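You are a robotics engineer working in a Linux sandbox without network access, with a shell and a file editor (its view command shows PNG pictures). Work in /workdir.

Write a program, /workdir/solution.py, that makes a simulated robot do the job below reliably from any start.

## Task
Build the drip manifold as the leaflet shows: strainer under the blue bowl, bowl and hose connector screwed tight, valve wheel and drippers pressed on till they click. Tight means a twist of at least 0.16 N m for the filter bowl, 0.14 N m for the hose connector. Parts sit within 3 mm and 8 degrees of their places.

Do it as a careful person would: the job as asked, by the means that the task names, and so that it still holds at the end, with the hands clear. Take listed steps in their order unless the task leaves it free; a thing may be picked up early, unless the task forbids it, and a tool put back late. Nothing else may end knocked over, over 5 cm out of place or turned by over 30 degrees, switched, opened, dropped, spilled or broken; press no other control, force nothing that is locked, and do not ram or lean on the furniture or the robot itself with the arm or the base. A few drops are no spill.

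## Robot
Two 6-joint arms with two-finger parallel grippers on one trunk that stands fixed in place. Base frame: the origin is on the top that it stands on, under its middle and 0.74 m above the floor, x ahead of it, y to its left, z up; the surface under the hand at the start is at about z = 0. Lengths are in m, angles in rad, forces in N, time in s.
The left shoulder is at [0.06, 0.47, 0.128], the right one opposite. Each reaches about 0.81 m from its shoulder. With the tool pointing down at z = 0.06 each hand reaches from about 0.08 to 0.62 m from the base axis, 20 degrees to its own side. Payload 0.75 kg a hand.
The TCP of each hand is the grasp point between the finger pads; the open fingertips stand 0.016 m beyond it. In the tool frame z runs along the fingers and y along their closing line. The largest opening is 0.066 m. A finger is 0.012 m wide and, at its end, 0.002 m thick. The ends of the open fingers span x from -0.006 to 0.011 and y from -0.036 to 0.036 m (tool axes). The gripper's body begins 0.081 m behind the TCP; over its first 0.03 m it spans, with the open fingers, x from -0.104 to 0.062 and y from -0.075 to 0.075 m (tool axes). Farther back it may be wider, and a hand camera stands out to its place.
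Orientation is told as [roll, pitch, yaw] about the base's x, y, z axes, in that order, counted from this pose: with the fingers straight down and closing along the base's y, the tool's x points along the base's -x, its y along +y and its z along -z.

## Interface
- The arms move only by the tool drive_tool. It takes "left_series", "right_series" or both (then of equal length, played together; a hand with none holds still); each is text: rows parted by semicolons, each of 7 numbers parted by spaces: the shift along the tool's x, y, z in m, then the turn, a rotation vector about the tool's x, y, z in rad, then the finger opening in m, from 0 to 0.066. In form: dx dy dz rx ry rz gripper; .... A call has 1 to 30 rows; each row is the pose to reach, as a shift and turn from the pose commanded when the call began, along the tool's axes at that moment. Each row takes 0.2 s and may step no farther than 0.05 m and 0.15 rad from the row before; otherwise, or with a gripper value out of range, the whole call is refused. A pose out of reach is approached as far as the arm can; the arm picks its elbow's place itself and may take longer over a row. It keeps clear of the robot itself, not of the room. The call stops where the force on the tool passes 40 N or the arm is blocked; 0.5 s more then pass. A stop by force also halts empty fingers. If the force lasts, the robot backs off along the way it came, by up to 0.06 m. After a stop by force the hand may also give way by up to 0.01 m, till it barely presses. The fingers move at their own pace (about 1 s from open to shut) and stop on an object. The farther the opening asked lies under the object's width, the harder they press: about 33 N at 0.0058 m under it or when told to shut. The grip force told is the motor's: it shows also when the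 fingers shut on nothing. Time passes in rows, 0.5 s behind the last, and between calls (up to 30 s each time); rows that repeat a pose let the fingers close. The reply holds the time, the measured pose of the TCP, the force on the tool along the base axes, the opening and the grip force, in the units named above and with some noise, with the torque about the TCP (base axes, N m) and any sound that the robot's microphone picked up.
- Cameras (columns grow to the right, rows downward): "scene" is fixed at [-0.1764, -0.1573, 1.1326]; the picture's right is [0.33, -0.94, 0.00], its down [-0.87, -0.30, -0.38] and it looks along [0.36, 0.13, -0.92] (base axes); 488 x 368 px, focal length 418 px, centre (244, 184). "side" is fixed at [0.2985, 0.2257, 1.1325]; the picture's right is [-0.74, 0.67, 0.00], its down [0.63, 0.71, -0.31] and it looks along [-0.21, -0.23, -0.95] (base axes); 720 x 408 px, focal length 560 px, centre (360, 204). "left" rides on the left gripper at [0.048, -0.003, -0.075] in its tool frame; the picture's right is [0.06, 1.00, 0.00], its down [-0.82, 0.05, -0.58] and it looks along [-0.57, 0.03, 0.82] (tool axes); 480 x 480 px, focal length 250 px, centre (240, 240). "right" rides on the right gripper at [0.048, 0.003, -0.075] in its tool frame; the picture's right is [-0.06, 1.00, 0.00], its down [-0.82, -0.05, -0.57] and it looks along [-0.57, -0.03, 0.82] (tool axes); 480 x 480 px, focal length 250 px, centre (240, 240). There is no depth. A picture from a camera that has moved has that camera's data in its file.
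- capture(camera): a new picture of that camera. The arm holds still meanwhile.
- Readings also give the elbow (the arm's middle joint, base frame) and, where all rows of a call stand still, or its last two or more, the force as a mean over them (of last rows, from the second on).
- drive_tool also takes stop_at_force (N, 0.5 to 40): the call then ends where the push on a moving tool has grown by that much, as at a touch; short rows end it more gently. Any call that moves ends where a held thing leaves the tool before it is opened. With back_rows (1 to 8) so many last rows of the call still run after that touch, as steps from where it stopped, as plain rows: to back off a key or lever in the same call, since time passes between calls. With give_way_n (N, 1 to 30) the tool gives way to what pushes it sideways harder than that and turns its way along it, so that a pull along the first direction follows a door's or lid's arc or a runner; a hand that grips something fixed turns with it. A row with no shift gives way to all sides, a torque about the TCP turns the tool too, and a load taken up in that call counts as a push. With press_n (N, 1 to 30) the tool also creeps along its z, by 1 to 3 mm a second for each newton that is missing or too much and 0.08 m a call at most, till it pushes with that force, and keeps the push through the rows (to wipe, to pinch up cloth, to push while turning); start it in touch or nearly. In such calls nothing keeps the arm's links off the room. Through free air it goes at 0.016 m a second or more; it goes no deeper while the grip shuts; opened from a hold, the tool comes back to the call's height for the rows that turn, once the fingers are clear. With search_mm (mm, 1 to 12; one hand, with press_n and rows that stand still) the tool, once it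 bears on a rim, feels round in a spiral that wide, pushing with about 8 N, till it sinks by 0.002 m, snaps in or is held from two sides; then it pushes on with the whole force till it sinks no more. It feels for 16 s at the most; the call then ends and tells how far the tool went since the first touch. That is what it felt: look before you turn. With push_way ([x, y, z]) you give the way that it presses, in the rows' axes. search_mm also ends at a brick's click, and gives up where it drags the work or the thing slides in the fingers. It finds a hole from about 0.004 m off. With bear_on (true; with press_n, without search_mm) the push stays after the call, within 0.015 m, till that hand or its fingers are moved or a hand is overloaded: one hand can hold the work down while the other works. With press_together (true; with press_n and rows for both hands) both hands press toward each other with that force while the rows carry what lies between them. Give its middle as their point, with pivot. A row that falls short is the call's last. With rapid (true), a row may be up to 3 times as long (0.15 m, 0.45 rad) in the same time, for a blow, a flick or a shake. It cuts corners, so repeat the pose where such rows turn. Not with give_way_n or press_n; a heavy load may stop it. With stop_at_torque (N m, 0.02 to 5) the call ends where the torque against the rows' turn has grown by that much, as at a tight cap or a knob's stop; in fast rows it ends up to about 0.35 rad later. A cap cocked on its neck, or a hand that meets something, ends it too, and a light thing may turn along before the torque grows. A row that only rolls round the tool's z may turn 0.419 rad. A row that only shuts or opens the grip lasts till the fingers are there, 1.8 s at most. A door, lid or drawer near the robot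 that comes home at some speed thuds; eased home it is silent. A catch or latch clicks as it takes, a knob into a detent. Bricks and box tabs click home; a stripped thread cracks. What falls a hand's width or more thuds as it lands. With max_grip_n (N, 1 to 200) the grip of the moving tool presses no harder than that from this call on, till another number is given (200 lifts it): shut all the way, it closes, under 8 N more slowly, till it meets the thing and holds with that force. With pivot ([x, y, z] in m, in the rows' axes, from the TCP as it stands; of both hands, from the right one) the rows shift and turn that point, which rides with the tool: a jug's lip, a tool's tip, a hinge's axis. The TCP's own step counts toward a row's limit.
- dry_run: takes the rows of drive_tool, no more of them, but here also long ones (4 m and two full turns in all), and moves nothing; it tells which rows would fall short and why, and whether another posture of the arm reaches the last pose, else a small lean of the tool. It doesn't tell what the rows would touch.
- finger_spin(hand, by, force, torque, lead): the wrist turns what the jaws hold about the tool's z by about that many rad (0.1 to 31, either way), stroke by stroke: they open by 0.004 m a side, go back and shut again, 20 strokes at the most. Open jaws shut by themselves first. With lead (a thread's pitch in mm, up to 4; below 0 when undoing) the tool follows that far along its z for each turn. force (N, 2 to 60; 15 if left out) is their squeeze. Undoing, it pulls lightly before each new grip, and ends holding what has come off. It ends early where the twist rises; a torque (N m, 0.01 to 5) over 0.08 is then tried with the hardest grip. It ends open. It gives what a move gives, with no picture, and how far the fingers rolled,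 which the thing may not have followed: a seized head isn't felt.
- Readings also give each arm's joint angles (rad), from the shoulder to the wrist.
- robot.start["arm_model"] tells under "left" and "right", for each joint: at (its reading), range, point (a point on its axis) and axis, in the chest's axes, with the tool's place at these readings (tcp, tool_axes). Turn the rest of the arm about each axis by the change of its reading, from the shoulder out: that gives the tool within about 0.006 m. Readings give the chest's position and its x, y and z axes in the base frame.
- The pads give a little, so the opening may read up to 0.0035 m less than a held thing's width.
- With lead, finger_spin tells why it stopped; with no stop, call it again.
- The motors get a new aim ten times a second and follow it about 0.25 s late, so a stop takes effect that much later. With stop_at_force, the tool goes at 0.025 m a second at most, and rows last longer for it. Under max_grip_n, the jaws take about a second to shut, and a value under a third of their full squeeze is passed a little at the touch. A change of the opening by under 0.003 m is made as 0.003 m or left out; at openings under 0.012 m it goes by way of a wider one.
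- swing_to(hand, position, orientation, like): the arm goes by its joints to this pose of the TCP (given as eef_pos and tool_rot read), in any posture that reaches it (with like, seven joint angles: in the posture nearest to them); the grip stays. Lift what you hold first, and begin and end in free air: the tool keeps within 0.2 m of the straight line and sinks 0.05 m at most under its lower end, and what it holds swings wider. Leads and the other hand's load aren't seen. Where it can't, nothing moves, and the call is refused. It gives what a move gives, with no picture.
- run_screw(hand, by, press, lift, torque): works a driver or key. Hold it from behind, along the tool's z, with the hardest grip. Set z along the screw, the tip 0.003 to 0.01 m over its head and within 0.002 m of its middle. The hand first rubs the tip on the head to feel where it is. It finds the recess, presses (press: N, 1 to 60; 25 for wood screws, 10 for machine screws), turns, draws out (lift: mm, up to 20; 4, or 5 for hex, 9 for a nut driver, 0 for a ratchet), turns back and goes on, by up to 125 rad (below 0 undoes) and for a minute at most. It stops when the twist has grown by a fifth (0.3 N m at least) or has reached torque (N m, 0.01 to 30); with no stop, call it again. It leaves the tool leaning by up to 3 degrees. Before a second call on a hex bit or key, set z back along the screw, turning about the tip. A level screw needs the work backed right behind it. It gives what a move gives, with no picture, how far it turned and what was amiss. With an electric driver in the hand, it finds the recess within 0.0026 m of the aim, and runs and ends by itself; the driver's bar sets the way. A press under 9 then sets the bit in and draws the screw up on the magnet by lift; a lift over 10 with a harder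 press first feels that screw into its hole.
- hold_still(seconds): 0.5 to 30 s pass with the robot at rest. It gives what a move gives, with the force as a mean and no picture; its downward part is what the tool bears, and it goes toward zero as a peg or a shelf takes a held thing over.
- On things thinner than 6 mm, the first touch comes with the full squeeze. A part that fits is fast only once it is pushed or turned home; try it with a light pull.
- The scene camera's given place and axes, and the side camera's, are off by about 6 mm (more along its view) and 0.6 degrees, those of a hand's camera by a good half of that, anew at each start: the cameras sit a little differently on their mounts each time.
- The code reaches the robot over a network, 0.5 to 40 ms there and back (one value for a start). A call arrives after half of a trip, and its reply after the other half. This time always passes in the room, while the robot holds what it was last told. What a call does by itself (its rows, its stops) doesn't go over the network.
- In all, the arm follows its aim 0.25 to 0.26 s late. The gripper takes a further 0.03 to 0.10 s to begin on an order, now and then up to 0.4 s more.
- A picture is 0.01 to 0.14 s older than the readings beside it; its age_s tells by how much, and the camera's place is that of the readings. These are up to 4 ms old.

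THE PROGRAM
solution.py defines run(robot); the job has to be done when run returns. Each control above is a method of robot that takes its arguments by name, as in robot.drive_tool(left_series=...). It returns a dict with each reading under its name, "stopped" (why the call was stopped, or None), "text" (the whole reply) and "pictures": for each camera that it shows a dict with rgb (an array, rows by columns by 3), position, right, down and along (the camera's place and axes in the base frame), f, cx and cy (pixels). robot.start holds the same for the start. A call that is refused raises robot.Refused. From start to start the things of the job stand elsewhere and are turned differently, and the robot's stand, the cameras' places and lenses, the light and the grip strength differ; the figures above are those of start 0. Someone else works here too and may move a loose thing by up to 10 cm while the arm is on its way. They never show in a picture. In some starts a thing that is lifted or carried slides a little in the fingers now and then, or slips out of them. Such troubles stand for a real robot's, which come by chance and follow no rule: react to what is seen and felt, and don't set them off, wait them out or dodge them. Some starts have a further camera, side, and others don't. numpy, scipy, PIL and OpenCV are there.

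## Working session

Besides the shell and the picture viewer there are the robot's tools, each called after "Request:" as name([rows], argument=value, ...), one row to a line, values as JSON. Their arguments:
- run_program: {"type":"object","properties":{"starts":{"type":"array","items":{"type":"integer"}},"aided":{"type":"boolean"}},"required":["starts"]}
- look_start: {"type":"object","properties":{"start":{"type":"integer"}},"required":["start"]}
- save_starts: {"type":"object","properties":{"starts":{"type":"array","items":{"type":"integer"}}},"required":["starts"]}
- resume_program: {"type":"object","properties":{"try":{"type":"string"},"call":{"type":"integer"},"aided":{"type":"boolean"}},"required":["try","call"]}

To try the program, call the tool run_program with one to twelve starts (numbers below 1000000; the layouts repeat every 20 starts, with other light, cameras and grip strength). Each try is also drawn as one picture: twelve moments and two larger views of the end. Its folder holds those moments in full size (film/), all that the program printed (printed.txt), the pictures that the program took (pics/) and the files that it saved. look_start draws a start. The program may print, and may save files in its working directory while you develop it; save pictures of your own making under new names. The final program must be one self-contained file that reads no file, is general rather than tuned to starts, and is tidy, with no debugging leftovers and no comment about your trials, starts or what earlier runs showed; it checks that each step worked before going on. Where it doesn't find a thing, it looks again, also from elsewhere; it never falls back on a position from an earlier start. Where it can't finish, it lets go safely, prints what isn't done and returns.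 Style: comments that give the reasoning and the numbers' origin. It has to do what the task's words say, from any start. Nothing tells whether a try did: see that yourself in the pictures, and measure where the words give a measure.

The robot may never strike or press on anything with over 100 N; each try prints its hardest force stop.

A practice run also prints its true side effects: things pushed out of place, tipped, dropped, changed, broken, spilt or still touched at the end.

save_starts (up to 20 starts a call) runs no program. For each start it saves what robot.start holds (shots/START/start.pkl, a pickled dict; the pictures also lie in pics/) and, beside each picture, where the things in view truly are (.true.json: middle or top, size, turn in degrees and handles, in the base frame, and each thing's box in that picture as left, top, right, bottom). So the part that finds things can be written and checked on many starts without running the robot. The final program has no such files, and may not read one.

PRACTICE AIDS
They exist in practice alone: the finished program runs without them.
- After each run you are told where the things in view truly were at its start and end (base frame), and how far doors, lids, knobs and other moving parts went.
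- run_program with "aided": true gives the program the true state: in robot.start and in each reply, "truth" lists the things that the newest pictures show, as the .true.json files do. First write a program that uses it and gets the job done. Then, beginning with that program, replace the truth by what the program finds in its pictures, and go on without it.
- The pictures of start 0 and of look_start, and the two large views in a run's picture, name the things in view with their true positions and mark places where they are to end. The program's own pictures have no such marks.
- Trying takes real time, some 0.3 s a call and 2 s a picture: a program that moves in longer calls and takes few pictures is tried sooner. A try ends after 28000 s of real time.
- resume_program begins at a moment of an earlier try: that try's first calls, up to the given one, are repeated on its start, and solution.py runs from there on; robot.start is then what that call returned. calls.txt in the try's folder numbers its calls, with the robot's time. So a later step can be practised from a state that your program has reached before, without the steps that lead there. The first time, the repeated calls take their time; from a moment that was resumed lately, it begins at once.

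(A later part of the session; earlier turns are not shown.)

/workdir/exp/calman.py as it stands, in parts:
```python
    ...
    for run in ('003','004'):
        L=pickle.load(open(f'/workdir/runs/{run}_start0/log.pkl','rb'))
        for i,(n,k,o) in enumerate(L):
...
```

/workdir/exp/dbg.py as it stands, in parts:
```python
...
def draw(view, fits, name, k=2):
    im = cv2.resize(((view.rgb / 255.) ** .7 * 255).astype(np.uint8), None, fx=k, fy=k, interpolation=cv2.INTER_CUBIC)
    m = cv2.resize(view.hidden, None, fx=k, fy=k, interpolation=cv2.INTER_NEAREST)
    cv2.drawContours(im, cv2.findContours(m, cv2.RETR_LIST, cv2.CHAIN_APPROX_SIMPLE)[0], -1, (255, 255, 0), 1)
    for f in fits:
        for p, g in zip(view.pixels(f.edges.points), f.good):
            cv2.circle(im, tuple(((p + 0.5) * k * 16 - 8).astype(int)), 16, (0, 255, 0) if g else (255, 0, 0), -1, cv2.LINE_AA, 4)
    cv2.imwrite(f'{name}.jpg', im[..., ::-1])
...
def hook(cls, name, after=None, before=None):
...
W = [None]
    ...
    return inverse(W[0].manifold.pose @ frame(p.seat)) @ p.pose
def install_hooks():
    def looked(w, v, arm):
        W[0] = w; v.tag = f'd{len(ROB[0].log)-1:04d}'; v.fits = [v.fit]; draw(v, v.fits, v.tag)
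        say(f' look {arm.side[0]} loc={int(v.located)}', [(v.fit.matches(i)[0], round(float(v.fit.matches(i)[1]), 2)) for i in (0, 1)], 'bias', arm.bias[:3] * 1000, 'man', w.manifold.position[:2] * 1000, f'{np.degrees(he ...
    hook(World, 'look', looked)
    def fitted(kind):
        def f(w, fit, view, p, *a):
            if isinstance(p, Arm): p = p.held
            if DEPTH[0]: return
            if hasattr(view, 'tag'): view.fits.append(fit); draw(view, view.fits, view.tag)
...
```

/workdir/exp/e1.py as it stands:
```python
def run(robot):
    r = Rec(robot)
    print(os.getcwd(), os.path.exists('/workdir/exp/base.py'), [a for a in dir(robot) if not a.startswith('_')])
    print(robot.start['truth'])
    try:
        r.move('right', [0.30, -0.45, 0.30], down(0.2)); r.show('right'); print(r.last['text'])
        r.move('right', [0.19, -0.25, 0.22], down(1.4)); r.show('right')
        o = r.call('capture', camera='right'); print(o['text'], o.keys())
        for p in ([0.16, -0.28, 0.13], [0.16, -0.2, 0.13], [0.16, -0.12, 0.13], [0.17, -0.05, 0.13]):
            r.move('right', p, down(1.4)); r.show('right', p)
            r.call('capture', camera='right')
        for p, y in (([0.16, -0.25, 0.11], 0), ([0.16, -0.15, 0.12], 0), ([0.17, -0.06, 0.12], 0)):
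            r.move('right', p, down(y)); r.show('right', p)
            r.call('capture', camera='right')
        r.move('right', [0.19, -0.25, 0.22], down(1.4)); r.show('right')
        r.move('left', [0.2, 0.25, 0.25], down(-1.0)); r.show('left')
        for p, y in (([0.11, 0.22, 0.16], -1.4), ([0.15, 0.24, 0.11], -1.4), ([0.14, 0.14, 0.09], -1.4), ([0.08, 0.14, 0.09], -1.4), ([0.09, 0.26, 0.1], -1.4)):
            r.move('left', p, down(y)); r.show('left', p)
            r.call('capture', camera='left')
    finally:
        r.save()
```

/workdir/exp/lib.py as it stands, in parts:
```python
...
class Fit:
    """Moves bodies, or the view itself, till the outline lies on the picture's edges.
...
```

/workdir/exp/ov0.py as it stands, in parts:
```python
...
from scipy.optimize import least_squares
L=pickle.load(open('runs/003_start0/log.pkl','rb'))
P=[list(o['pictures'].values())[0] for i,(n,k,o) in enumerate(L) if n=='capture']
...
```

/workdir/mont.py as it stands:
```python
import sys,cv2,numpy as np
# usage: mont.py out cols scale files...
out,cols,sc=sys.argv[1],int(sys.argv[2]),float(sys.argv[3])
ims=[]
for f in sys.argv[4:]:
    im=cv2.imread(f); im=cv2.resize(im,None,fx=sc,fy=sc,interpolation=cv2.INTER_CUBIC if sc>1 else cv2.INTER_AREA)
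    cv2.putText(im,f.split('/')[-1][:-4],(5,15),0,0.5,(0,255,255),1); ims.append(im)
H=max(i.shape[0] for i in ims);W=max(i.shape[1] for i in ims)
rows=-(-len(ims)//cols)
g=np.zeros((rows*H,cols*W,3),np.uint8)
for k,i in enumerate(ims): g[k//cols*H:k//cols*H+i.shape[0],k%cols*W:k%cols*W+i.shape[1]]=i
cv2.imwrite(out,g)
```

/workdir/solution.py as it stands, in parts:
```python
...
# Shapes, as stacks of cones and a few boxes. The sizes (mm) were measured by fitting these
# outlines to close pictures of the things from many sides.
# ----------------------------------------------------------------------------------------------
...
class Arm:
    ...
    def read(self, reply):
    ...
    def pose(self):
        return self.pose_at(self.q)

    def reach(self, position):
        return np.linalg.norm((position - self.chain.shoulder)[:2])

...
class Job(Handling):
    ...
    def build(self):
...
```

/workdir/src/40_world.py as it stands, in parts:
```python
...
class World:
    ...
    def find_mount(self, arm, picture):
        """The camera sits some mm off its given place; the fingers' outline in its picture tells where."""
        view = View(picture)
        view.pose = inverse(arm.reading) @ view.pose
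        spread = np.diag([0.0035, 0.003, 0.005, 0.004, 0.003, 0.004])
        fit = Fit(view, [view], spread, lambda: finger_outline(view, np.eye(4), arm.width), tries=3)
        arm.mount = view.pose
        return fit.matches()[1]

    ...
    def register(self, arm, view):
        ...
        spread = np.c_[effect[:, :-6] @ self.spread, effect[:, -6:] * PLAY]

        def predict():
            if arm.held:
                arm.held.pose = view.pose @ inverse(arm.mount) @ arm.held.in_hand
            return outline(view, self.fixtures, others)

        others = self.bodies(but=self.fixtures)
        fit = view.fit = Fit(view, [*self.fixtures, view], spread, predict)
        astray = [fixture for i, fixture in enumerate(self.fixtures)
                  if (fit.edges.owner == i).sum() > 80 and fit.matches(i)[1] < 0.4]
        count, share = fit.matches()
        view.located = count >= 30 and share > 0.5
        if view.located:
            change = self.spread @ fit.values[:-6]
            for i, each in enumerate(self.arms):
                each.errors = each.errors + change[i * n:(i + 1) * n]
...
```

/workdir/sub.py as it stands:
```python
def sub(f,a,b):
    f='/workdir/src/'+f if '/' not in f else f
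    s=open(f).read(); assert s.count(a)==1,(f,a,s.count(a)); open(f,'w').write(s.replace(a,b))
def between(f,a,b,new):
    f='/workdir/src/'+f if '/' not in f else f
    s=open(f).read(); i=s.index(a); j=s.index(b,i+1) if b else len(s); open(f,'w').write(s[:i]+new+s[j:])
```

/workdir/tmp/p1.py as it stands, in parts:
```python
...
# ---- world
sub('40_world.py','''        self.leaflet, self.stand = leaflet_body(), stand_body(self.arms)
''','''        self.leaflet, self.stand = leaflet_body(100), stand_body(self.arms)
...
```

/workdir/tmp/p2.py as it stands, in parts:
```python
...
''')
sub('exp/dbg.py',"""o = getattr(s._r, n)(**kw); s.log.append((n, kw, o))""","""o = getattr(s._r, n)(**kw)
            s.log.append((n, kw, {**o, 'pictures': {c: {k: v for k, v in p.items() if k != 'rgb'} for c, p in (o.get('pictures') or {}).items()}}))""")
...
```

```bash
cd /workdir && for s in 103 105 106 108 109 111 112; do echo "-- $s"; grep -B3 "SETBACK" runs/015_start$s/log.txt | cut -c1-150; done; ls runs/015_start102 runs/015_start102/pics | head -20; du -sh runs
```

```text
-- 103
 342  look l loc=0 [(0, 0.0), (0, 0.0)] bias [0. 0. 0.] man [ 159.6 -129.9] -89.5 t=536
 342   resting white ok=0 16 0.15 foot [-106.3   77.3   15.5] axis [41.5 39.5] 
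 342   find white None
 342   ** SETBACK it is not where it was
--
 349  look r loc=0 [(0, 0.0), (0, 0.0)] bias [0. 0. 0.] man [ 159.5 -130. ] -89.5 t=553
 349   resting white ok=0 1 0.01 foot [ -63.5 -279.2    0. ] axis [0. 0.] 
 349   find white None
 349   ** SETBACK it is not where it was
--
 360  look r loc=0 [(0, 0.0), (0, 0.0)] bias [0. 0. 0.] man [ 156.  -130.9] -89.8 t=584
 360   resting white ok=0 12 0.11 foot [ -70.2 -271.1   15.6] axis [ 53.8 -19.6] 
 360   find white None
 360   ** SETBACK it is not where it was
-- 105
  41   jaws 0 -> 41.4 33.3
  41   gripped foot [-19.    0.   50.7] axis [25.  0.]
  42 == filter bowl held
  42   ** SETBACK there is no clear way
  43   jaws 0 -> 41.4 33.0
  44 == filter bowl held
  44   ** SETBACK there is no clear way
--
  54  look l loc=1 [(0, 0.0), (79, 0.75)] bias [-0.1  0.1  0. ] man [ 144.3 -143. ] -92.4 t=92
  54   resting blue ok=1 54 0.42 foot [ -1.1 138.1   9.1] axis [0. 0.] 
  54 == filter bowl loose
  54   ** SETBACK there is no clear way
--
 311  look l loc=1 [(155, 0.7), (25, 0.48)] bias [-0.1 -0.1  0.2] man [ 144.8 -141.6] -92.4 t=522
 311   resting white ok=0 8 0.07 foot [ 84.7 119.3  27. ] axis [ 0. -0.] 
 311   find white foot [12.5 86.6 -0.2] axis [0. 0.] up 1.00
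 311   ** SETBACK it is not where it was
-- 106
 320  look l loc=1 [(129, 0.8), (18, 0.49)] bias [-0.1 -0.1  0.1] man [ 164.7 -125. ] -80.7 t=522
 320   resting white ok=0 4 0.04 foot [ 25.5 109.9  24.5] axis [-2.2 57.3] 
 320   find white None
 320   ** SETBACK it is not where it was
--
 527   push 0 foot [ 0.5 -0.   8.1] axis [ 0.1 -0. ] F [-2.  -5.   5.7] tw 0.02 roll 0.045 lag 3 w 18.2
 528  look r loc=1 [(178, 0.95), (0, 0.0)] bias [0.2 0.2 0.1] man [ 163.3 -124.4] -80.8 t=821
 528   held red ok=1 35 1.00 foot [ 6.   0.1 16.8] axis [-1.8  0.1] | seat foot [ 1.3 -0.7  9.8] axis [-0.5  0.4] [([0.176, -0.156, 0.084], 1, 176.0, 
 528   ** SETBACK it has missed its seat
--
 584  look r loc=0 [(11, 0.27), (3, 0.33)] bias [0. 0. 0.] man [ 162.9 -124.7] -80.7 t=905
 584   resting green ok=0 0 0.00 foot [256.4   2.3   0. ] axis [0. 0.] 
 584   find green foot [276.9 -80.6   9.6] axis [-14.9  55.3] up 0.01
 584   ** SETBACK it is not where it was
-- 108
 549  look l loc=1 [(0, 0.0), (88, 1.0)] bias [ 0.3  0.1 -0.1] man [ 152.4 -160.1] -87.4 t=830
 549   resting green ok=0 0 0.00 foot [ 25.6 165.4  18.8] axis [  5.4 -57. ] 
 549   find green foot [ 91.3 184.3   9. ] axis [0. 0.] up 1.00
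 549   ** SETBACK it is not where it was
-- 109
 332  look l loc=1 [(0, 0.0), (33, 1.0)] bias [-0.   0.1  0.1] man [ 119.2 -175.1] -88.6 t=536
 332   resting white ok=0 15 0.15 foot [ 10.6 306.2  25.1] axis [57.1 -2.3] 
 332   find white None
 332   ** SETBACK it is not where it was
--
 342  look l loc=1 [(17, 0.94), (31, 1.0)] bias [ 0.1 -0.  -0. ] man [ 119.3 -175.5] -88.6 t=560
 342   resting white ok=0 29 0.29 foot [ 42.4 108.3  24.5] axis [-20.3 -53.6] 
 342   find white foot [37.6 95.1  8.9] axis [0. 0.] up 1.00
 342   ** SETBACK it is not where it was
-- 111
 358  look l loc=1 [(83, 0.73), (44, 1.0)] bias [-0.2  0.1 -0. ] man [ 212.5 -143.4] -73.5 t=552
 358   resting white ok=0 10 0.11 foot [111.6 109.6  24.6] axis [ 3.8 57.2] 
 358   find white None
 358   ** SETBACK it is not where it was
-- 112
  99  look r loc=1 [(40, 0.68), (46, 0.87)] bias [ 0.1 -0.  -0. ] man [134.9 164.5] 97.7 t=158
  99   resting blue ok=0 111 0.99 foot [269.4   4.4   0. ] axis [0. 0.] 
  99   find blue None
  99   ** SETBACK it is not where it was
runs/015_start102:
calls.txt
d0008.jpg
d0011.jpg
d0014.jpg
d0016.jpg
d0023.jpg
d0025.jpg
d0030.jpg
d0037.jpg
d0040.jpg
d0044.jpg
d0048.jpg
d0051.jpg
d0054.jpg
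d0058.jpg
d0062.jpg
d0066.jpg
d0069.jpg
d0072.jpg
770M	runs
```

```bash
cd /workdir && grep -v "find\|large" runs/015_start104/log.txt | sed -n 43,60p | cut -c1-210; for s in 103 105 106 108 109 111 112; do echo "-- $s"; grep -B2 -A9 -m1 "strainer started" runs/015_start$s/log.txt | grep -v "look\|==\|jaws" | cut -c1-190; done; ls runs/015_start102/pics | head -5;  python3 mont.py view/a.png 3 0.6 runs/015_start102/d0025.jpg runs/015_start102/d0030.jpg runs/015_start102/d0037.jpg runs/015_start107/d0034.jpg runs/015_start107/d0041.jpg runs/015_start107/d0008.jpg
```

```text
  53   hover 1.05
  54  look r loc=1 [(124, 0.86), (79, 1.0)] bias [-0.   0.1  0. ] man [ 170.4 -141. ] -90.7 t=78
  54   held yellow ok=1 118 0.98 foot [-0.2 -0.  55.6] axis [-0.4  0.1] | seat foot [-1.4 -0.2 13.5] axis [ 0.7 -0.1] [([0.174, -0.05, 0.111], 1, 42.0, [0.083, 0.139])]
  58   hover 0.24
  59  look r loc=1 [(125, 0.82), (79, 1.0)] bias [-0.1  0.1  0. ] man [ 170.3 -141.1] -90.7 t=82
  59   held yellow ok=1 117 0.96 foot [-0.2 -0.  55.6] axis [-0.4  0.1] | seat foot [-0.6  0.2 15.2] axis [ 0.6 -0.2] [([0.175, -0.051, 0.113], 1, 42.0, [0.085, 0.141])]
  60   push 0 foot [-1.6  0.1 11.5] axis [ 0.4 -0.1] F [-1.6 -4.6 -1.2] tw -0.03 roll 0.073 lag -4 w 21.0
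  60 == strainer started
  61   push 3 foot [-3.5  0.5  4.7] axis [ 1.1 -0.2] F [ 1.5  1.4 12.3] tw -0.02 roll 0.073 lag -3 w 21.0
  62   push 6 foot [-4.4  0.7  4.4] axis [ 1.3 -0.2] F [-1.2  0.4 13.4] tw -0.03 roll 0.073 lag -4 w 21.0
  63   jaws 36 -> 36.0 0.1
  64 == strainer started
  65   go r [172.7 -46.7 176.7] yaw 75 lean -0
  66  look r loc=1 [(198, 0.84), (97, 1.0)] bias [-0.  -0.  -0.1] man [ 170.4 -141.3] -90.7 t=90
  66   seated yellow ok=0 6 0.09 foot [0.  0.  4.4] axis [0. 0.] [([0.174, -0.065, 0.098], 42, 36.0, [0.067, 0.129])]
  66   ** SETBACK it is not where it was
  66 == strainer loose
  67   go r [170.4 -70.5 131.9] yaw 90 lean -0
-- 103
  39   held yellow ok=1 105 1.00 foot [-5.6  0.1 54.5] axis [ 8.1 -0.1] | seat foot [ 0.4 -0.3 17.2] axis [-0.5 -0.1] [([0.159, -0.043, 0.114], 1, -8.0, [0.086, 0.143])]
  40   push 0 foot [2.  0.  9.5] axis [-0.1 -0.1] F [-0.8  8.2 -0.4] tw -0.00 roll -1.709 lag 3 w 21.0
  41   push 3 foot [3.1 2.1 5.9] axis [-0.5 -0.3] F [-0.3 -0.1 16.4] tw -0.02 roll -1.710 lag 10 w 21.0
  42   push 6 foot [2.5 4.3 1.7] axis [-0.4 -0.7] F [ 0.9 -0.7 17.5] tw -0.02 roll -1.709 lag 8 w 21.3
  45   go l [162.9 -43.8 173.2] yaw -75 lean 0
  46   seated yellow ok=1 79 0.94 foot [-0.1 -0.   0.5] axis [-0.4 -0.2] [([0.159, -0.044, 0.096], 0, -14.0, [0.068, 0.124])]
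  47   go l [134.  310.  119.5] yaw -60 lean 26
-- 105
  28   held yellow ok=1 104 0.97 foot [-5.4  0.3 53.2] axis [ 8.5 -0. ] | seat foot [ 0.7  0.2 16.1] axis [-0.5 -0.1] [([0.156, -0.055, 0.114], 1, -29.0, [0.086, 0.142])]
  29   push 0 foot [ 0.7  1.1 12.1] axis [-0.6 -0.3] F [-0.4 -0.1  2.3] tw 0.02 roll -1.953 lag 5 w 21.0
  30   push 3 foot [ 0.2  0.9 -1.2] axis [-0.6 -0.6] F [-0.5 -3.4  3.8] tw 0.00 roll -1.942 lag 1 w 21.0
  33   go l [148.4 -53.2 176.5] yaw -75 lean -0
  34   seated yellow ok=1 97 0.82 foot [-0.1  0.  -0.6] axis [-0.2  0.2] [([0.156, -0.055, 0.096], 0, -29.0, [0.068, 0.124])]
  35   go l [ 97.6 308.7 117.6] yaw -75 lean 25
-- 106
  31   held yellow ok=1 91 1.00 foot [-5.1 -0.1 56.4] axis [ 8.2 -0. ] | seat foot [ 0.5 -0.3 16.9] axis [-0.6  0.1] [([0.154, -0.036, 0.114], 1, 179.0, [0.085, 0.142])]
  32   push 0 foot [-1.1 -1.1 10.2] axis [0.2 0.3] F [-0.1  3.3  0.2] tw -0.04 roll 1.410 lag -0 w 20.9
  33   push 3 foot [-0.8 -0.8  0.4] axis [0.1 0.3] F [ 1.3 -2.6  2.1] tw 0.00 roll 1.407 lag -2 w 20.9
  36   go l [149.5 -36.2 173.2] yaw -75 lean -0
  37   seated yellow ok=1 82 0.86 foot [-0.2 -0.1 -0.4] axis [-0.4 -0.5] [([0.154, -0.035, 0.096], 0, 180.0, [0.068, 0.124])]
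  38   go l [ 91.6 313.  117.9] yaw -75 lean 33
-- 108
  49   held yellow ok=1 137 0.97 foot [ 6.9 -0.  54.2] axis [-8.6 -0. ] | seat foot [-0.7  0.  16.3] axis [ 0.7 -0.2] [([0.15, -0.069, 0.113], 1, 97.0, [0.085, 0.141])]
  50   push 0 foot [-0.  -0.1  8.1] axis [-0.4 -0.1] F [0.7 0.5 2.6] tw -0.01 roll 0.032 lag -2 w 20.9
  51   push 3 foot [ 0.3 -0.4 -0.9] axis [-0.5 -0. ] F [ 0.5 -0.7  8.9] tw -0.01 roll 0.033 lag -2 w 20.9
  54   go r [148.6 -71.3 172.7] yaw 75 lean -0
  55   seated yellow ok=1 72 0.92 foot [ 0.  -0.  -1.1] axis [ 0.4 -0.5] [([0.15, -0.069, 0.096], 0, 97.0, [0.068, 0.124])]
  56   go r [ 280.6 -359.6  300.9] yaw 34 lean -0
  57   go l [101.  290.4 120. ] yaw -75 lean 25
-- 109
  52   held yellow ok=1 107 0.91 foot [ 1.1 -0.  52.3] axis [-0.8 -0. ] | seat foot [-0.1 -0.2 13.9] axis [ 0.5 -0. ] [([0.118, -0.084, 0.113], 2, 90.0, [0.085, 0.141])]
  53   push 0 foot [-1.5  0.2 10.2] axis [0.2 0.1] F [-0.9 -5.3 -2.1] tw 0.01 roll 0.052 lag 5 w 20.9
  54   push 3 foot [-1.9  0.5  1.1] axis [0.3 0. ] F [-0.1 -0.2  1.8] tw 0.02 roll 0.052 lag 3 w 20.9
  57   go r [119.2 -81.6 171.4] yaw 75 lean -0
  58   seated yellow ok=1 66 0.76 foot [ 0.  -0.  -0.6] axis [ 0.5 -0.5] [([0.118, -0.084, 0.096], 0, 89.0, [0.068, 0.124])]
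  59   go r [ 279.1 -360.5  302.3] yaw 34 lean 0
  61   go l [131.9 277.1 117.9] yaw -75 lean 18
-- 111
  48   held yellow ok=1 118 0.98 foot [-3.1  0.2 52.9] axis [ 0.9 -0.2] | seat foot [-0.2  0.5 14.6] axis [ 0.3 -0.5] [([0.186, -0.057, 0.112], 1, 104.0, [0.084, 0.14])]
  49   push 0 foot [0.1 0.5 9.1] axis [-0.3 -0.2] F [-0.8  0.4  1.4] tw 0.01 roll -0.070 lag -8 w 21.0
  50   push 3 foot [ 0.6 -0.  -1.2] axis [-0.2 -0.1] F [0.4 1.6 4.6] tw 0.01 roll -0.070 lag -7 w 21.0
  53   go r [187.8 -56.6 168.3] yaw 76 lean -0
  54   seated yellow ok=1 82 0.96 foot [ 0.1 -0.1 -0.9] axis [ 0.6 -0.5] [([0.185, -0.058, 0.096], 0, 104.0, [0.068, 0.124])]
  55   go r [ 280.  -358.6  303.8] yaw 34 lean -1
  56   go l [208.4 305.6 118.8] yaw -45 lean 8
-- 112
  74   held yellow ok=1 122 0.99 foot [-0.2  0.  53.5] axis [ 0.1 -0. ] | seat foot [-0.4 -0.3 15.7] axis [ 0.9 -0.1] [([0.15, 0.076, 0.112], 1, -126.0, [0.084, 0.141])]
  75   push 0 foot [-0.8 -0.3 10.7] axis [ 0.5 -0.1] F [-0.1 -0.5  2.8] tw 0.02 roll -0.061 lag -3 w 21.0
  76   push 3 foot [-1.   0.  -0.3] axis [ 0.3 -0.2] F [-0.6  0.   2.5] tw -0.05 roll -0.061 lag -4 w 21.0
  79   go l [147.9  73.9 169.6] yaw -75 lean -0
  80   seated yellow ok=1 91 0.85 foot [-0.   0.  -0.8] axis [-0.5  0.1] [([0.15, 0.076, 0.096], 0, -126.0, [0.068, 0.124])]
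  81   go l [279.9 360.  302.7] yaw -34 lean -0
  83   go r [  97.6 -291.3  116. ] yaw 75 lean 26
000_left.json
000_left.png
000_right.json
000_right.png
000_scene.json
```

View /workdir/view/a.png

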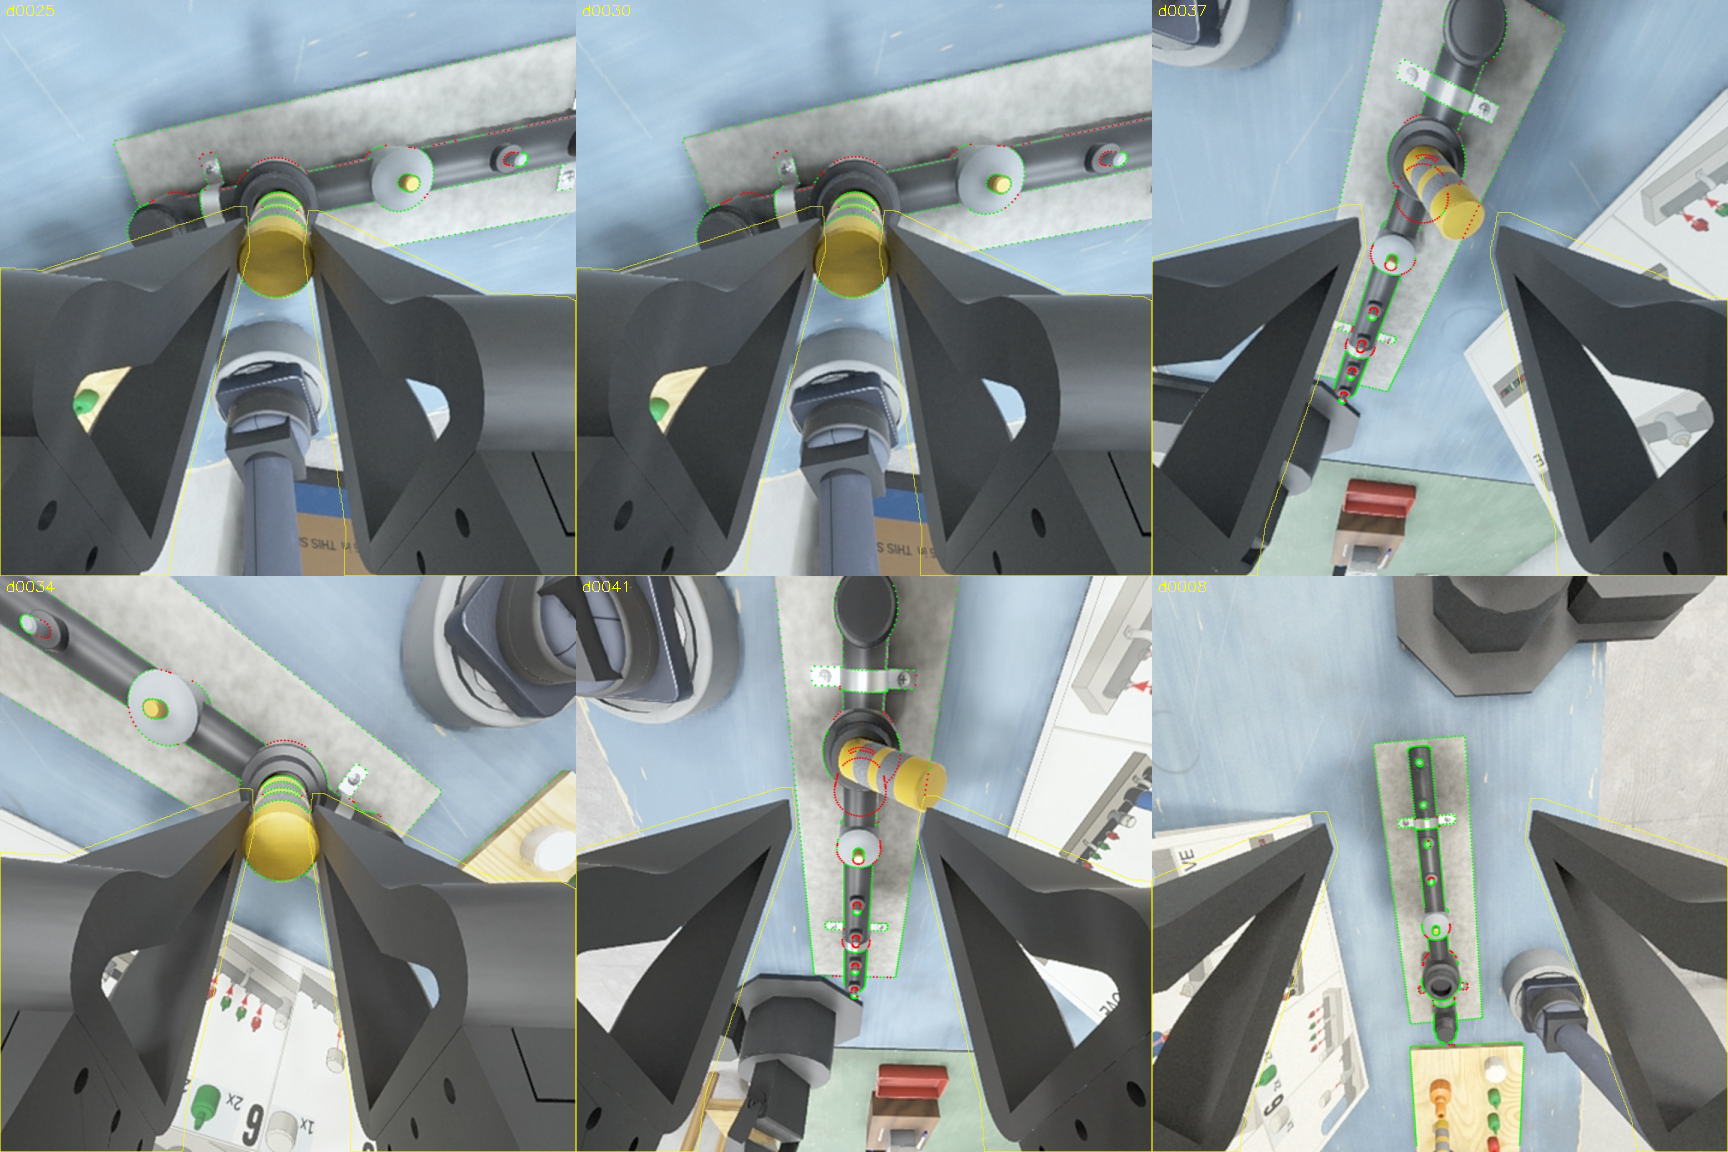

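```bash
cd /workdir && ls runs/015_start102/pics | sed -n 6,16p; cat > exp/replay.py <<'EOF'
import sys,os,pickle,types,glob,cv2
class End(BaseException): pass
class Fake:
    class Refused(Exception): pass
    def __init__(s,d,upto=None):
        s.log=pickle.load(open(d+'/log.pkl','rb')); s.start=s.log[0][2]; s.i=0; s.upto=upto or len(s.log)-1; s.d=d
        files=[f for f in sorted(glob.glob(d+'/pics/*.png')) if not os.path.basename(f).startswith('000_')]
        s.files=dict(zip([i for i,l in enumerate(s.log) if l[0]=='capture'],files))
    def reply(s,i):
        m,k,o=s.log[i]
        if m=='capture':
            c=k['camera']; assert s.files[i].endswith(c+'.png')
            o={**o,'pictures':{c:{**o['pictures'][c],'rgb':cv2.imread(s.files[i])[...,::-1].copy()}}}
        return o
    def __getattr__(s,n):
        def f(**kw):
            if s.i>=s.upto: raise End()
            s.i+=1
            assert s.log[s.i][0]==n,(s.i,s.log[s.i][0],n)
            return s.reply(s.i)
        return f
def load(d,fresh=False):
    src=open('/workdir/solution.py' if fresh else d+'/solution.py').read()
    M=types.ModuleType('m'); exec(compile(src,'sol','exec'),M.__dict__); return M
def folder(d): return '/workdir/runs/'+[x for x in sorted(os.listdir('/workdir/runs')) if x.startswith(d) or x.endswith('start'+d)][-1]
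def replay(d,upto=None,fresh=False,prep=None):
    d=folder(d)
    M=load(d,fresh); r=Fake(d,upto)
    if prep: prep(M,r)
    j=M.Job(r)
    try: j.build()
    except End: pass
    except M.Setback as e: print('setback',e)
    return M,j,r
EOF
cat > exp/jrec.py <<'EOF'
import sys; sys.path.insert(0,'/workdir/exp')
from replay import *
import numpy as np, time
for s in sys.argv[1:]:
    rec=[]
    def prep(M,r):
        old=M.Arm.follow
        def follow(a,path,push=None,**k):
            q0,a0=a.q.copy(),a.aim.copy(); caller=sys._getframe(1).f_code.co_name
            o=old(a,path,push,**k)
            rec.append(dict(i=r.i,side=a.side,q0=q0,a0=a0,want=np.array(path[-1]),q1=a.q.copy(),a1=a.aim.copy(),push=push,caller=caller,held=a.held and a.held.colour,F=a.force,reach=a.reach(a.pose[:3,3]),n=len(path),t=o['clock']))
            return o
        M.Arm.follow=follow
    t=time.time()
    try: replay(s,prep=prep)
    except AssertionError as e: print('diverged',e)
    print(s,len(rec),time.time()-t); pickle.dump(rec,open(f'/workdir/tmp/jrec{s}.pkl','wb'))
EOF
(python3 exp/jrec.py 102 103 105 106 107 & python3 exp/jrec.py 104 108 109 111 112; wait)
```

```text
000_scene.png
000_side.json
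000_side.png
001_scene.json
001_scene.png
002_side.json
002_side.png
010_right.json
010_right.png
014_left.json
014_left.png
Still running in the background as job /tmp/bash_jobs.1000/c9ab20dbb1a2 (pid 2046).
```

```bash
cat /tmp/bash_jobs.1000/c9ab20dbb1a2/stdout | tail -8; ls /workdir/tmp/jrec*; top -bn1 | head -12; env | grep -i thread
```

```text
001_scene.json
001_scene.png
002_side.json
002_side.png
010_right.json
010_right.png
014_left.json
014_left.png
/workdir/tmp/jrec102.pkl
/workdir/tmp/jrec104.pkl
Still running in the background as job /tmp/bash_jobs.1000/1276ef0f60bc (pid 2076).
```

```bash
kill -- -$(cat /tmp/bash_jobs.1000/1276ef0f60bc/pid); kill -- -$(cat /tmp/bash_jobs.1000/c9ab20dbb1a2/pid); sleep 2; free -m; cat /tmp/bash_jobs.1000/1276ef0f60bc/stdout | tail -14; cat /tmp/bash_jobs.1000/c9ab20dbb1a2/std*
```

```text
               total        used        free      shared  buff/cache   available
Mem:            3984         313        3724          13         141        3671
Swap:              0           0           0
/workdir/tmp/jrec102.pkl
/workdir/tmp/jrec104.pkl
top - 21:56:06 up  1:11,  0 users,  load average: 5.08, 5.18, 4.26
Tasks: 83 total, 2 running, 81 sleep, 0 d-sleep, 0 stopped, 0 zombie
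%Cpu(s):  0.1 us, 96.9 sy,  0.0 ni,  0.0 id,  2.4 wa,  0.0 hi,  0.6 si,  0.0 st 
MiB Mem :   3984.7 total,   2012.1 free,   2040.7 used,    111.9 buff/cache     
MiB Swap:      0.0 total,      0.0 free,      0.0 used.   1944.0 avail Mem 

  PID USER      PR  NI    VIRT    RES    SHR S  %CPU  %MEM     TIME+ COMMAND
    1 root      10 -10   65708  13416   9960 S   0.7   0.3   0:20.51 process_a+
 2054 agent     20   0 2316008   1.7g  13920 R   0.2  44.8   7:16.53 python3.13
 2081 agent     20   0    8484   3940   1684 R   0.0   0.1   0:59.38 top
    2 root      20   0       0      0      0 S   0.0   0.0   0:00.00 kthreadd
    3 root      20   0       0      0      0 S   0.0   0.0   0:00.00 pool_work+
000_scene.png
000_side.json
000_side.png
001_scene.json
001_scene.png
002_side.json
002_side.png
010_right.json
010_right.png
014_left.json
014_left.png
bash: kill: (-2076) - No such process
```

```bash
cd /workdir && python3 - <<'EOF'
from sub import *
sub('40_world.py','fit = view.fit = Fit(','fit = Fit(')
sub('exp/dbg.py',"""        W[0] = w; v.tag = f'd{len(ROB[0].log)-1:04d}'; v.fits = [v.fit]; draw(v, v.fits, v.tag)""","""        import gc; gc.collect(); v.fit = LASTFIT[0]
        W[0] = w; v.tag = f'd{len(ROB[0].log)-1:04d}'; v.fits = [v.fit]; draw(v, v.fits, v.tag)""")
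sub('exp/dbg.py',"""def install_hooks():
""","""LASTFIT = [None]
def install_hooks():
    hook(Fit, '__init__', lambda f, r, *a, **k: LASTFIT.__setitem__(0, f))
""")
sub('exp/replay.py',"            c=k['camera'];","            import gc; gc.collect(); c=k['camera'];")
EOF
export OMP_NUM_THREADS=1 OPENBLAS_NUM_THREADS=1; (timeout 500 python3 exp/jrec.py 103 105 106 & timeout 500 python3 exp/jrec.py 108 109 111 112; wait)
```

```text
103 441 56.89001154899597
105 427 65.59690546989441
106 446 60.15726161003113
108 397 54.02899956703186
109 432 50.750808238983154
111 436 51.96445274353027
112 400 44.990004539489746
```

```bash
cd /workdir && cat > exp/j2.py <<'EOF'
import pickle,glob,numpy as np
np.set_printoptions(suppress=True,linewidth=200,formatter={'float':lambda x:f'{x:5.1f}'})
for s in (102,104,103,106):
    rec=pickle.load(open(f'tmp/jrec{s}.pkl','rb'))
    print(s)
    for r in rec:
        if r['held']=='yellow' and r['caller']!='go':
            print(r['i'],r['side'][0],f"{r['caller']:6s}",'want',(r['want']-r['q0'])*1e3,'daim',(r['a1']-r['a0'])*1e3,'dq',(r['q1']-r['q0'])*1e3,'lag',(r['a1']-r['q1'])*1e3)
D=[]
for f in glob.glob('tmp/jrec*.pkl'):
    for r in pickle.load(open(f,'rb')):
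        if r['caller']=='start' and abs(r['F'][2])<7: D.append((r['q1']-r['want'])*1e3)
D=np.array(D); print(len(D),D.mean(0),D.std(0),np.abs(D).max(0))
EOF
python3 exp/j2.py
```

```text
102
20 l trace  want [ -0.4 -59.4 -56.0  -0.7 115.4   1.3] daim [ -0.4 -78.2 -64.9  -0.7 120.2   1.3] dq [  0.0 -42.1 -56.9  -0.7 116.8  -1.5] lag [  1.6 -32.5  -9.2  -4.9   3.1   7.6]
24 l trace  want [ 11.1  -3.0 194.1   1.5 -176.8  34.1] daim [ 11.1  -3.0 203.1   1.5 -181.8  37.1] dq [ 11.3  -0.7 184.7   1.6 -179.3  29.5] lag [  5.3  -4.3  -2.3  -5.9   0.1   4.2]
26 l hover  want [  0.0 -12.8  55.0  -3.2 -44.3   7.6] daim [  0.0 -48.2  55.0  -3.2 -44.3   7.6] dq [  0.6   0.1  44.2  -4.8 -35.7   7.3] lag [  4.8 -52.7   8.6  -4.4  -8.5   4.5]
27 l hover  want [  0.0 -12.9  10.8   0.0  -8.5   0.0] daim [  0.0 -12.8  10.8   0.0  -8.5   0.0] dq [  0.5 -11.2  12.8   0.0  -9.7   1.8] lag [  4.3 -54.3   6.6  -4.4  -7.3   2.6]
28 l hover  want [  0.0   0.0   0.0   3.1  -0.7   0.0] daim [  0.0  -0.0   0.0   3.1  -0.7   0.0] dq [  0.0   0.0   0.0   0.0   0.0   0.0] lag [  4.3 -54.3   6.6  -1.3  -8.0   2.6]
29 l hover  want [  0.0   0.0   0.0   3.1  -0.7   0.0] daim [  0.0  -0.0   0.0   3.1  -0.7   0.0] dq [  1.3  -0.5   0.4   0.2  -0.2   1.6] lag [  3.0 -53.8   6.3   1.6  -8.5   1.0]
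31 l start  want [  0.0  10.6   0.0   0.0   0.0   0.0] daim [  0.0  46.0   0.0   0.0   0.0   0.0] dq [ -0.1   1.0   4.3   6.6  -6.3   1.5] lag [  3.1  -8.8   2.0  -5.0  -2.2  -0.5]
32 l trace  want [ -0.0   3.1  37.0  -0.6 -39.7   5.0] daim [ -0.1  -1.4  44.6   6.7 -45.7   6.5] dq [ -8.0  -0.1  29.0  -3.1 -37.6   3.8] lag [ 11.0 -10.1  17.6   4.7 -10.3   2.2]
33 l trace  want [ -0.0   1.3  11.9  -0.2 -13.1   1.7] daim [ -8.0   3.3   7.4  -2.0 -10.5   0.5] dq [ -5.1   0.2   6.9   0.6 -11.7  -0.1] lag [  8.0  -7.1  18.1   2.1  -9.2   2.8]
104
19 l trace  want [ -0.6 -59.8 -58.0   0.1 117.8  -0.9] daim [ -0.4 -76.3 -67.5   0.4 123.8  -0.8] dq [ -0.5 -45.2 -56.0   3.2 119.9  -0.1] lag [ -0.3 -30.7 -12.7  -1.9   1.2  -3.5]
24 l trace  want [  2.6  53.1  35.5  -6.0 -72.8   4.7] daim [  2.6  53.1  35.5  -6.0 -72.8   7.7] dq [  3.4  56.8  32.3  -6.1 -75.4   3.3] lag [  4.3  -8.0   3.9  -4.8  -4.0   8.7]
25 l trace  want [  0.1   5.2   4.6   0.0  -9.8   0.0] daim [  0.1   9.1   7.4  -0.1  -9.9   0.0] dq [  0.4   1.3   7.6   0.2  -8.5   0.1] lag [  3.9  -0.2   3.8  -5.0  -5.3   8.6]
38 r trace  want [ -0.3 -22.6 -60.7  -0.2  83.2   0.6] daim [ -0.3 -52.7 -68.6  -0.1  95.3   0.6] dq [ -0.0 -15.4 -54.9  -0.8  85.4   1.2] lag [  1.6 -46.3 -18.5   1.4   6.1  -0.7]
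41 r trace  want [ -1.3   8.6 165.4   2.0 -182.2  -2.8] daim [ -1.3  38.8 165.4   2.0 -187.2  -5.8] dq [ -1.3   1.6 164.8   3.4 -183.9  -0.4] lag [ -1.0  -3.0   2.6  -1.1  -2.9  -4.0]
43 r hover  want [  0.0   2.4  34.4   0.0 -40.4   0.0] daim [  0.0   2.4  34.4   0.0 -40.4   0.0] dq [ -0.3   2.4  35.4  -0.1 -38.0   0.0] lag [ -0.7  -3.1   1.6  -1.0  -5.3  -4.0]
44 r hover  want [  0.0   0.0   0.0  -0.3  -3.4   0.0] daim [  0.0   0.0   0.0  -0.3  -3.4   0.0] dq [  0.1   3.5  -0.4   0.1  -0.1   0.0] lag [ -0.7  -6.6   2.1  -1.4  -8.6  -4.0]
45 r hover  want [  0.0   0.0   0.0  -0.5  -2.8   0.0] daim [  0.0   0.0   0.0  -0.5  -2.8   0.0] dq [  0.2   0.4   0.6  -0.3 -10.2   0.2] lag [ -0.9  -6.9   1.4  -1.6  -1.2  -4.2]
46 r hover  want [  0.0   0.0   0.0  -0.4   6.7   0.0] daim [  0.0   0.0   0.0  -0.4  11.7   0.0] dq [ -0.2  -0.1  -0.2   0.2   3.5   0.4] lag [ -0.7  -6.9   1.7  -2.2   7.0  -4.5]
47 r hover  want [  0.0   0.0   0.0  -0.3   3.5   0.0] daim [  0.0   0.0   0.0  -0.3   3.5   0.0] dq [  0.1  -0.6   2.0   0.2   4.0   0.0] lag [ -0.8  -6.3  -0.4  -2.7   6.5  -4.5]
48 r hover  want [  0.0   0.0   0.0  -0.7  -2.8   0.0] daim [  0.0   0.0   0.0  -0.7  -7.8   0.0] dq [  0.1   0.4  -0.6  -3.7   1.2  -1.0] lag [ -0.9  -6.8   0.2   0.3  -2.5  -3.5]
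49 r hover  want [  0.0   0.0   0.0   2.9  -3.4   0.0] daim [  0.0   0.0   0.0   2.9  -3.4   0.0] dq [  0.0   0.0   0.0   0.0   0.0   0.0] lag [ -0.9  -6.8   0.2   3.2  -5.9  -3.5]
50 r hover  want [  0.0   0.0   0.0   2.9  -3.4   0.0] daim [  0.0   0.0   0.0   2.9  -3.4   0.0] dq [  0.5   0.1  -0.2   3.8  -7.1   1.3] lag [ -1.3  -6.8   0.4   2.4  -2.1  -4.8]
51 r hover  want [  0.0   0.0   0.0  -1.6   4.0   0.0] daim [  0.0   0.0   0.0  -1.6   9.0   0.0] dq [ -0.0   0.5   0.4   0.0   4.1  -0.5] lag [ -1.3  -7.3  -0.0   0.8   2.8  -4.3]
52 r hover  want [  0.0   0.0   0.0  -1.6  -0.5   0.0] daim [  0.0   0.0   0.0  -1.6  -0.5   0.0] dq [ -0.2  -0.8   0.7  -0.0   3.1  -0.1] lag [ -1.1  -6.5  -0.7  -0.8  -0.8  -4.2]
53 r hover  want [  0.0   0.0   0.0  -1.2  -4.4   0.0] daim [  0.0   0.0   0.0  -1.2  -9.4   0.0] dq [  0.3   0.4  -0.4  -0.1  -7.9   0.2] lag [ -1.4  -7.0  -0.3  -1.9  -2.3  -4.3]
55 r hover  want [  0.0   0.0   0.0  -2.0   4.1   0.0] daim [  0.0   0.0   0.0  -2.0   9.1   0.0] dq [ -0.6  -0.5   0.9   0.1   6.5   0.2] lag [ -0.8  -6.5  -1.2  -4.0   0.2  -4.5]
56 r hover  want [  0.0   0.0   0.0  -1.2  -3.5   0.0] daim [  0.0   0.0   0.0  -1.2  -8.5   0.0] dq [  0.2   1.6  -0.3  -3.7  -4.3  -0.4] lag [ -1.0  -8.1  -1.0  -1.5  -3.9  -4.1]
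57 r hover  want [  0.0  -4.9  -3.6   2.8   5.1   0.0] daim [  0.0 -35.0 -12.6   2.8  10.1   0.0] dq [  0.0  -2.3  -0.8   0.0   4.4  -0.0] lag [ -1.1 -40.8 -12.7   1.2   1.8  -4.1]
58 r hover  want [  0.0   0.0   0.0   2.0  -2.4   0.0] daim [  0.0  -0.0   0.0   2.0  -7.4   0.0] dq [ -0.4  -0.8  -2.8   1.7   0.5  -0.4] lag [ -0.7 -40.1  -9.9   1.5  -6.0  -3.7]
60 r start  want [  0.0  14.3   0.0   0.0   0.0   0.0] daim [  0.0  44.4   0.0   0.0   0.0   0.0] dq [ -0.0   8.4   0.2   1.7  -5.6   0.3] lag [ -0.7  -4.0 -10.1  -0.2  -0.4  -4.0]
61 r trace  want [  0.2   9.1  26.0   0.1 -35.1  -0.2] daim [  0.2   7.5  38.4   1.8 -40.5   0.1] dq [ -0.6   1.8  20.8   1.8 -34.1  -0.4] lag [  0.1   1.6   7.6  -0.2  -6.8  -3.4]
62 r trace  want [  0.1   3.9  10.5   0.0 -14.4  -0.1] daim [ -0.8   0.9   8.5   1.8 -13.1  -0.4] dq [  0.0   0.0   1.1   0.3  -5.0  -0.0] lag [ -0.7   2.5  14.9   1.2 -14.8  -3.8]
103
19 l trace  want [ -1.1 -58.8 -55.7  -0.3 114.4  -0.8] daim [ -2.5 -78.5 -62.6   0.1 119.5  -0.6] dq [ -1.0 -49.7 -47.5  -3.4 112.9   1.8] lag [  1.8 -31.1 -12.3  -3.2   1.8   7.8]
23 l trace  want [  0.5 -15.8 208.2  -9.4 -187.2  24.1] daim [  0.5 -15.8 217.2  -9.4 -192.2  27.1] dq [  2.8   0.4 190.1  -7.8 -178.5  12.9] lag [  2.6 -16.6  -3.5  -9.8   0.9   8.0]
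25 l hover  want [  0.0 -28.8  67.7  -2.6 -58.3   6.6] daim [  0.0 -63.9  67.7  -2.6 -58.3   6.6] dq [ -0.3 -27.8  57.2  -6.2 -50.7  11.1] lag [  2.9 -52.7   7.0  -6.3  -6.6   3.5]
26 l hover  want [  0.0   0.0  10.5   3.5  -7.5  -4.5] daim [  0.0   0.0  10.5   3.5  -7.5  -7.5] dq [  0.0  -0.0   0.5   1.8   0.0  -4.5] lag [  2.9 -52.6  17.0  -4.6 -14.2   0.5]
27 l hover  want [  0.0   0.0  10.0   0.0  -7.6   0.0] daim [  0.0   0.0  10.0   0.0  -7.6   0.0] dq [  0.4   0.0  18.9  -0.3 -15.0   0.1] lag [  2.5 -52.7   8.0  -4.3  -6.8   0.4]
28 l hover  want [  0.0   0.0  -8.9   2.1   7.4   0.0] daim [  0.0  -0.0 -17.9   2.1  12.4   0.0] dq [ -0.5  -0.3  -0.5   0.4   8.4  -0.2] lag [  3.0 -52.3  -9.4  -2.6  -2.8   0.6]
29 l hover  want [  0.0   0.0  -8.4   0.0   0.0   0.0] daim [  0.0  -0.1  -8.4   0.0   0.0   0.0] dq [  0.4  -3.7  -2.9   0.1  -1.9  -0.2] lag [  2.6 -48.7 -14.9  -2.7  -1.0   0.8]
30 l hover  want [  0.0   0.0   0.0  -1.5  -4.2   0.0] daim [  0.0  -0.0   0.0  -1.5  -9.2   0.0] dq [ -0.4  -1.4  -0.6  -0.2 -10.5   0.7] lag [  3.0 -47.3 -14.3  -4.1   0.3   0.1]
31 l hover  want [  0.0   0.0   0.0  -0.7   6.8   0.0] daim [  0.0   0.0   0.0  -0.7  11.8   0.0] dq [  0.2  -2.3   0.2   2.3   5.4  -0.0] lag [  2.8 -44.9 -14.6  -7.1   6.8   0.2]
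32 l hover  want [  0.0   0.0   0.0  -3.3   1.2   0.0] daim [  0.0   0.0   0.0  -3.3   1.2   0.0] dq [  0.1   0.1   0.1  -0.1   2.0   0.1] lag [  2.7 -45.0 -14.7 -10.3   6.0   0.1]
33 l hover  want [  0.0   0.0   0.0  -3.4  -0.8   0.0] daim [  0.0  -0.0   0.0  -3.4  -0.8   0.0] dq [ -0.0  -1.9   0.4  -1.5  -0.0  -0.5] lag [  2.7 -43.1 -15.1 -12.3   5.3   0.6]
34 l hover  want [  0.0   0.0   0.0  -1.9  -1.2   0.0] daim [  0.0  -0.0   0.0  -1.9  -6.2   0.0] dq [ -0.1   0.4   0.2  -9.5   0.0   0.6] lag [  2.9 -43.5 -15.3  -4.7  -0.9   0.1]
35 l hover  want [  0.0   0.0   0.0   7.8  -1.4   0.0] daim [  0.0  -0.0   0.0   7.8  -1.4   0.0] dq [  0.0   0.3  -0.2   6.9  -6.2  -0.1] lag [  2.8 -43.7 -15.1  -3.8   4.0   0.1]
37 l hover  want [  0.0   7.2  -3.9   0.0   8.3  -2.1] daim [  0.0  42.2  -3.9   0.0  13.3  -2.1] dq [  1.0   4.5  -4.1   0.5  16.1  -0.4] lag [  1.8  -6.0 -14.8  -4.3   1.2  -1.6]
38 l hover  want [  0.0   0.0   0.0  -2.2  -7.3   0.0] daim [  0.0   0.0   0.0  -2.2 -12.3   0.0] dq [ -0.4   1.4  -2.0  -0.1  -4.7  -3.8] lag [  2.2  -7.4 -12.8  -6.4  -6.4   2.2]
40 l start  want [  0.0  15.9   0.0   0.0   0.0   0.0] daim [  0.0  15.9   0.0   0.0   0.0   0.0] dq [ -0.1  17.0  -3.4  -0.1  -5.9  -0.4] lag [  2.4  -8.4  -9.4  -6.3  -0.5   2.7]
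41 l trace  want [  0.2   2.6  27.3  -0.4 -29.6   4.3] daim [  0.0   8.7  36.2  -0.0 -35.1   6.9] dq [ -2.0  -2.0  16.1  -3.4 -22.5  -0.8] lag [  4.4   2.3  10.8  -2.9 -13.1  10.4]
42 l trace  want [  0.1   1.8  16.5  -0.3 -18.1   2.7] daim [ -2.0   2.3   8.7  -2.9 -10.6  -2.4] dq [ -1.0   0.4  14.1  -7.1 -13.9   0.5] lag [  3.3   4.2   5.4   1.2  -9.9   7.5]
106
19 l trace  want [ -0.8 -60.5 -57.2  -1.3 117.6   2.3] daim [ -0.8 -78.2 -66.3  -1.4 122.7   5.3] dq [ -0.3 -47.6 -50.4  -1.1 120.0   5.9] lag [ -0.8 -27.2 -15.6  -3.1   0.4   2.1]
23 l trace  want [ -8.4 -33.3 221.9   0.8 -195.3 -38.8] daim [ -8.4 -68.0 230.9   0.8 -200.3 -41.8] dq [ -4.1 -21.7 211.8  -3.5 -189.4 -31.8] lag [ -3.0 -50.7  -1.4  -0.2  -4.1  -1.6]
25 l hover  want [ -4.1 -22.5  57.7   3.7 -53.4 -12.4] daim [ -4.1 -22.3  57.7   3.7 -53.4 -12.4] dq [ -5.5 -25.8  64.4   3.5 -59.1 -15.5] lag [ -1.7 -47.2  -8.0   0.1   1.6   1.4]
26 l hover  want [  0.0   3.3  -6.6   0.0   5.7   3.1] daim [  0.0  37.9 -15.6   0.0  10.7   6.1] dq [ -0.7   0.8  -0.5   0.6   1.9   4.1] lag [ -1.0 -10.1 -23.2  -0.5  10.4   3.3]
27 l hover  want [  2.1   2.5  -6.1   0.0   3.8   0.0] daim [  4.1   2.5  -6.1   0.0   3.8   0.0] dq [  0.1  -0.6  -2.1  -0.4   4.8   0.3] lag [  2.9  -7.0 -27.2  -0.1   9.3   3.0]
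28 l hover  want [  0.0   0.0   0.0   4.0  -4.6   0.0] daim [  0.0   0.0   0.0   4.0  -9.6   0.0] dq [  0.8   2.0 -14.2   0.2   0.7   1.4] lag [  2.1  -8.9 -13.0   3.7  -1.0   1.6]
29 l hover  want [  0.0   0.0  10.1   0.0   0.0  -2.8] daim [  0.0   0.0  19.1   0.0   0.0  -5.8] dq [ -0.1   0.6   8.1   2.5  -2.2  -6.2] lag [  2.2  -9.6  -2.0   1.2   1.2   2.0]
30 l hover  want [  0.0   0.0   0.0  -0.2   2.5   0.0] daim [  0.0   0.0   0.0  -0.2   7.5   0.0] dq [  0.5   0.1  -0.3  -0.1   3.0   1.8] lag [  1.7  -9.6  -1.7   1.1   5.7   0.3]
32 l start  want [  0.0  15.4   0.0   0.0   0.0   0.0] daim [  0.0  15.4   0.0   0.0   0.0   0.0] dq [  0.1  10.9   3.9   2.5   0.5   0.3] lag [  1.6  -5.1  -5.6  -1.4   5.2  -0.0]
33 l trace  want [  0.2   2.9  29.3   0.3 -31.8  -5.0] daim [  0.3   3.3  36.4   2.0 -36.3  -4.7] dq [ -0.4   1.7  30.0   0.5 -33.4  -3.0] lag [  2.3  -3.5   0.8   0.0   2.3  -1.6]
46 [ -0.0  -5.2   0.8   0.4  -1.7  -0.1] [  1.8   4.5   3.2   3.5   3.9   3.4] [  9.6  13.7  14.3  13.4  15.7  15.9]
```

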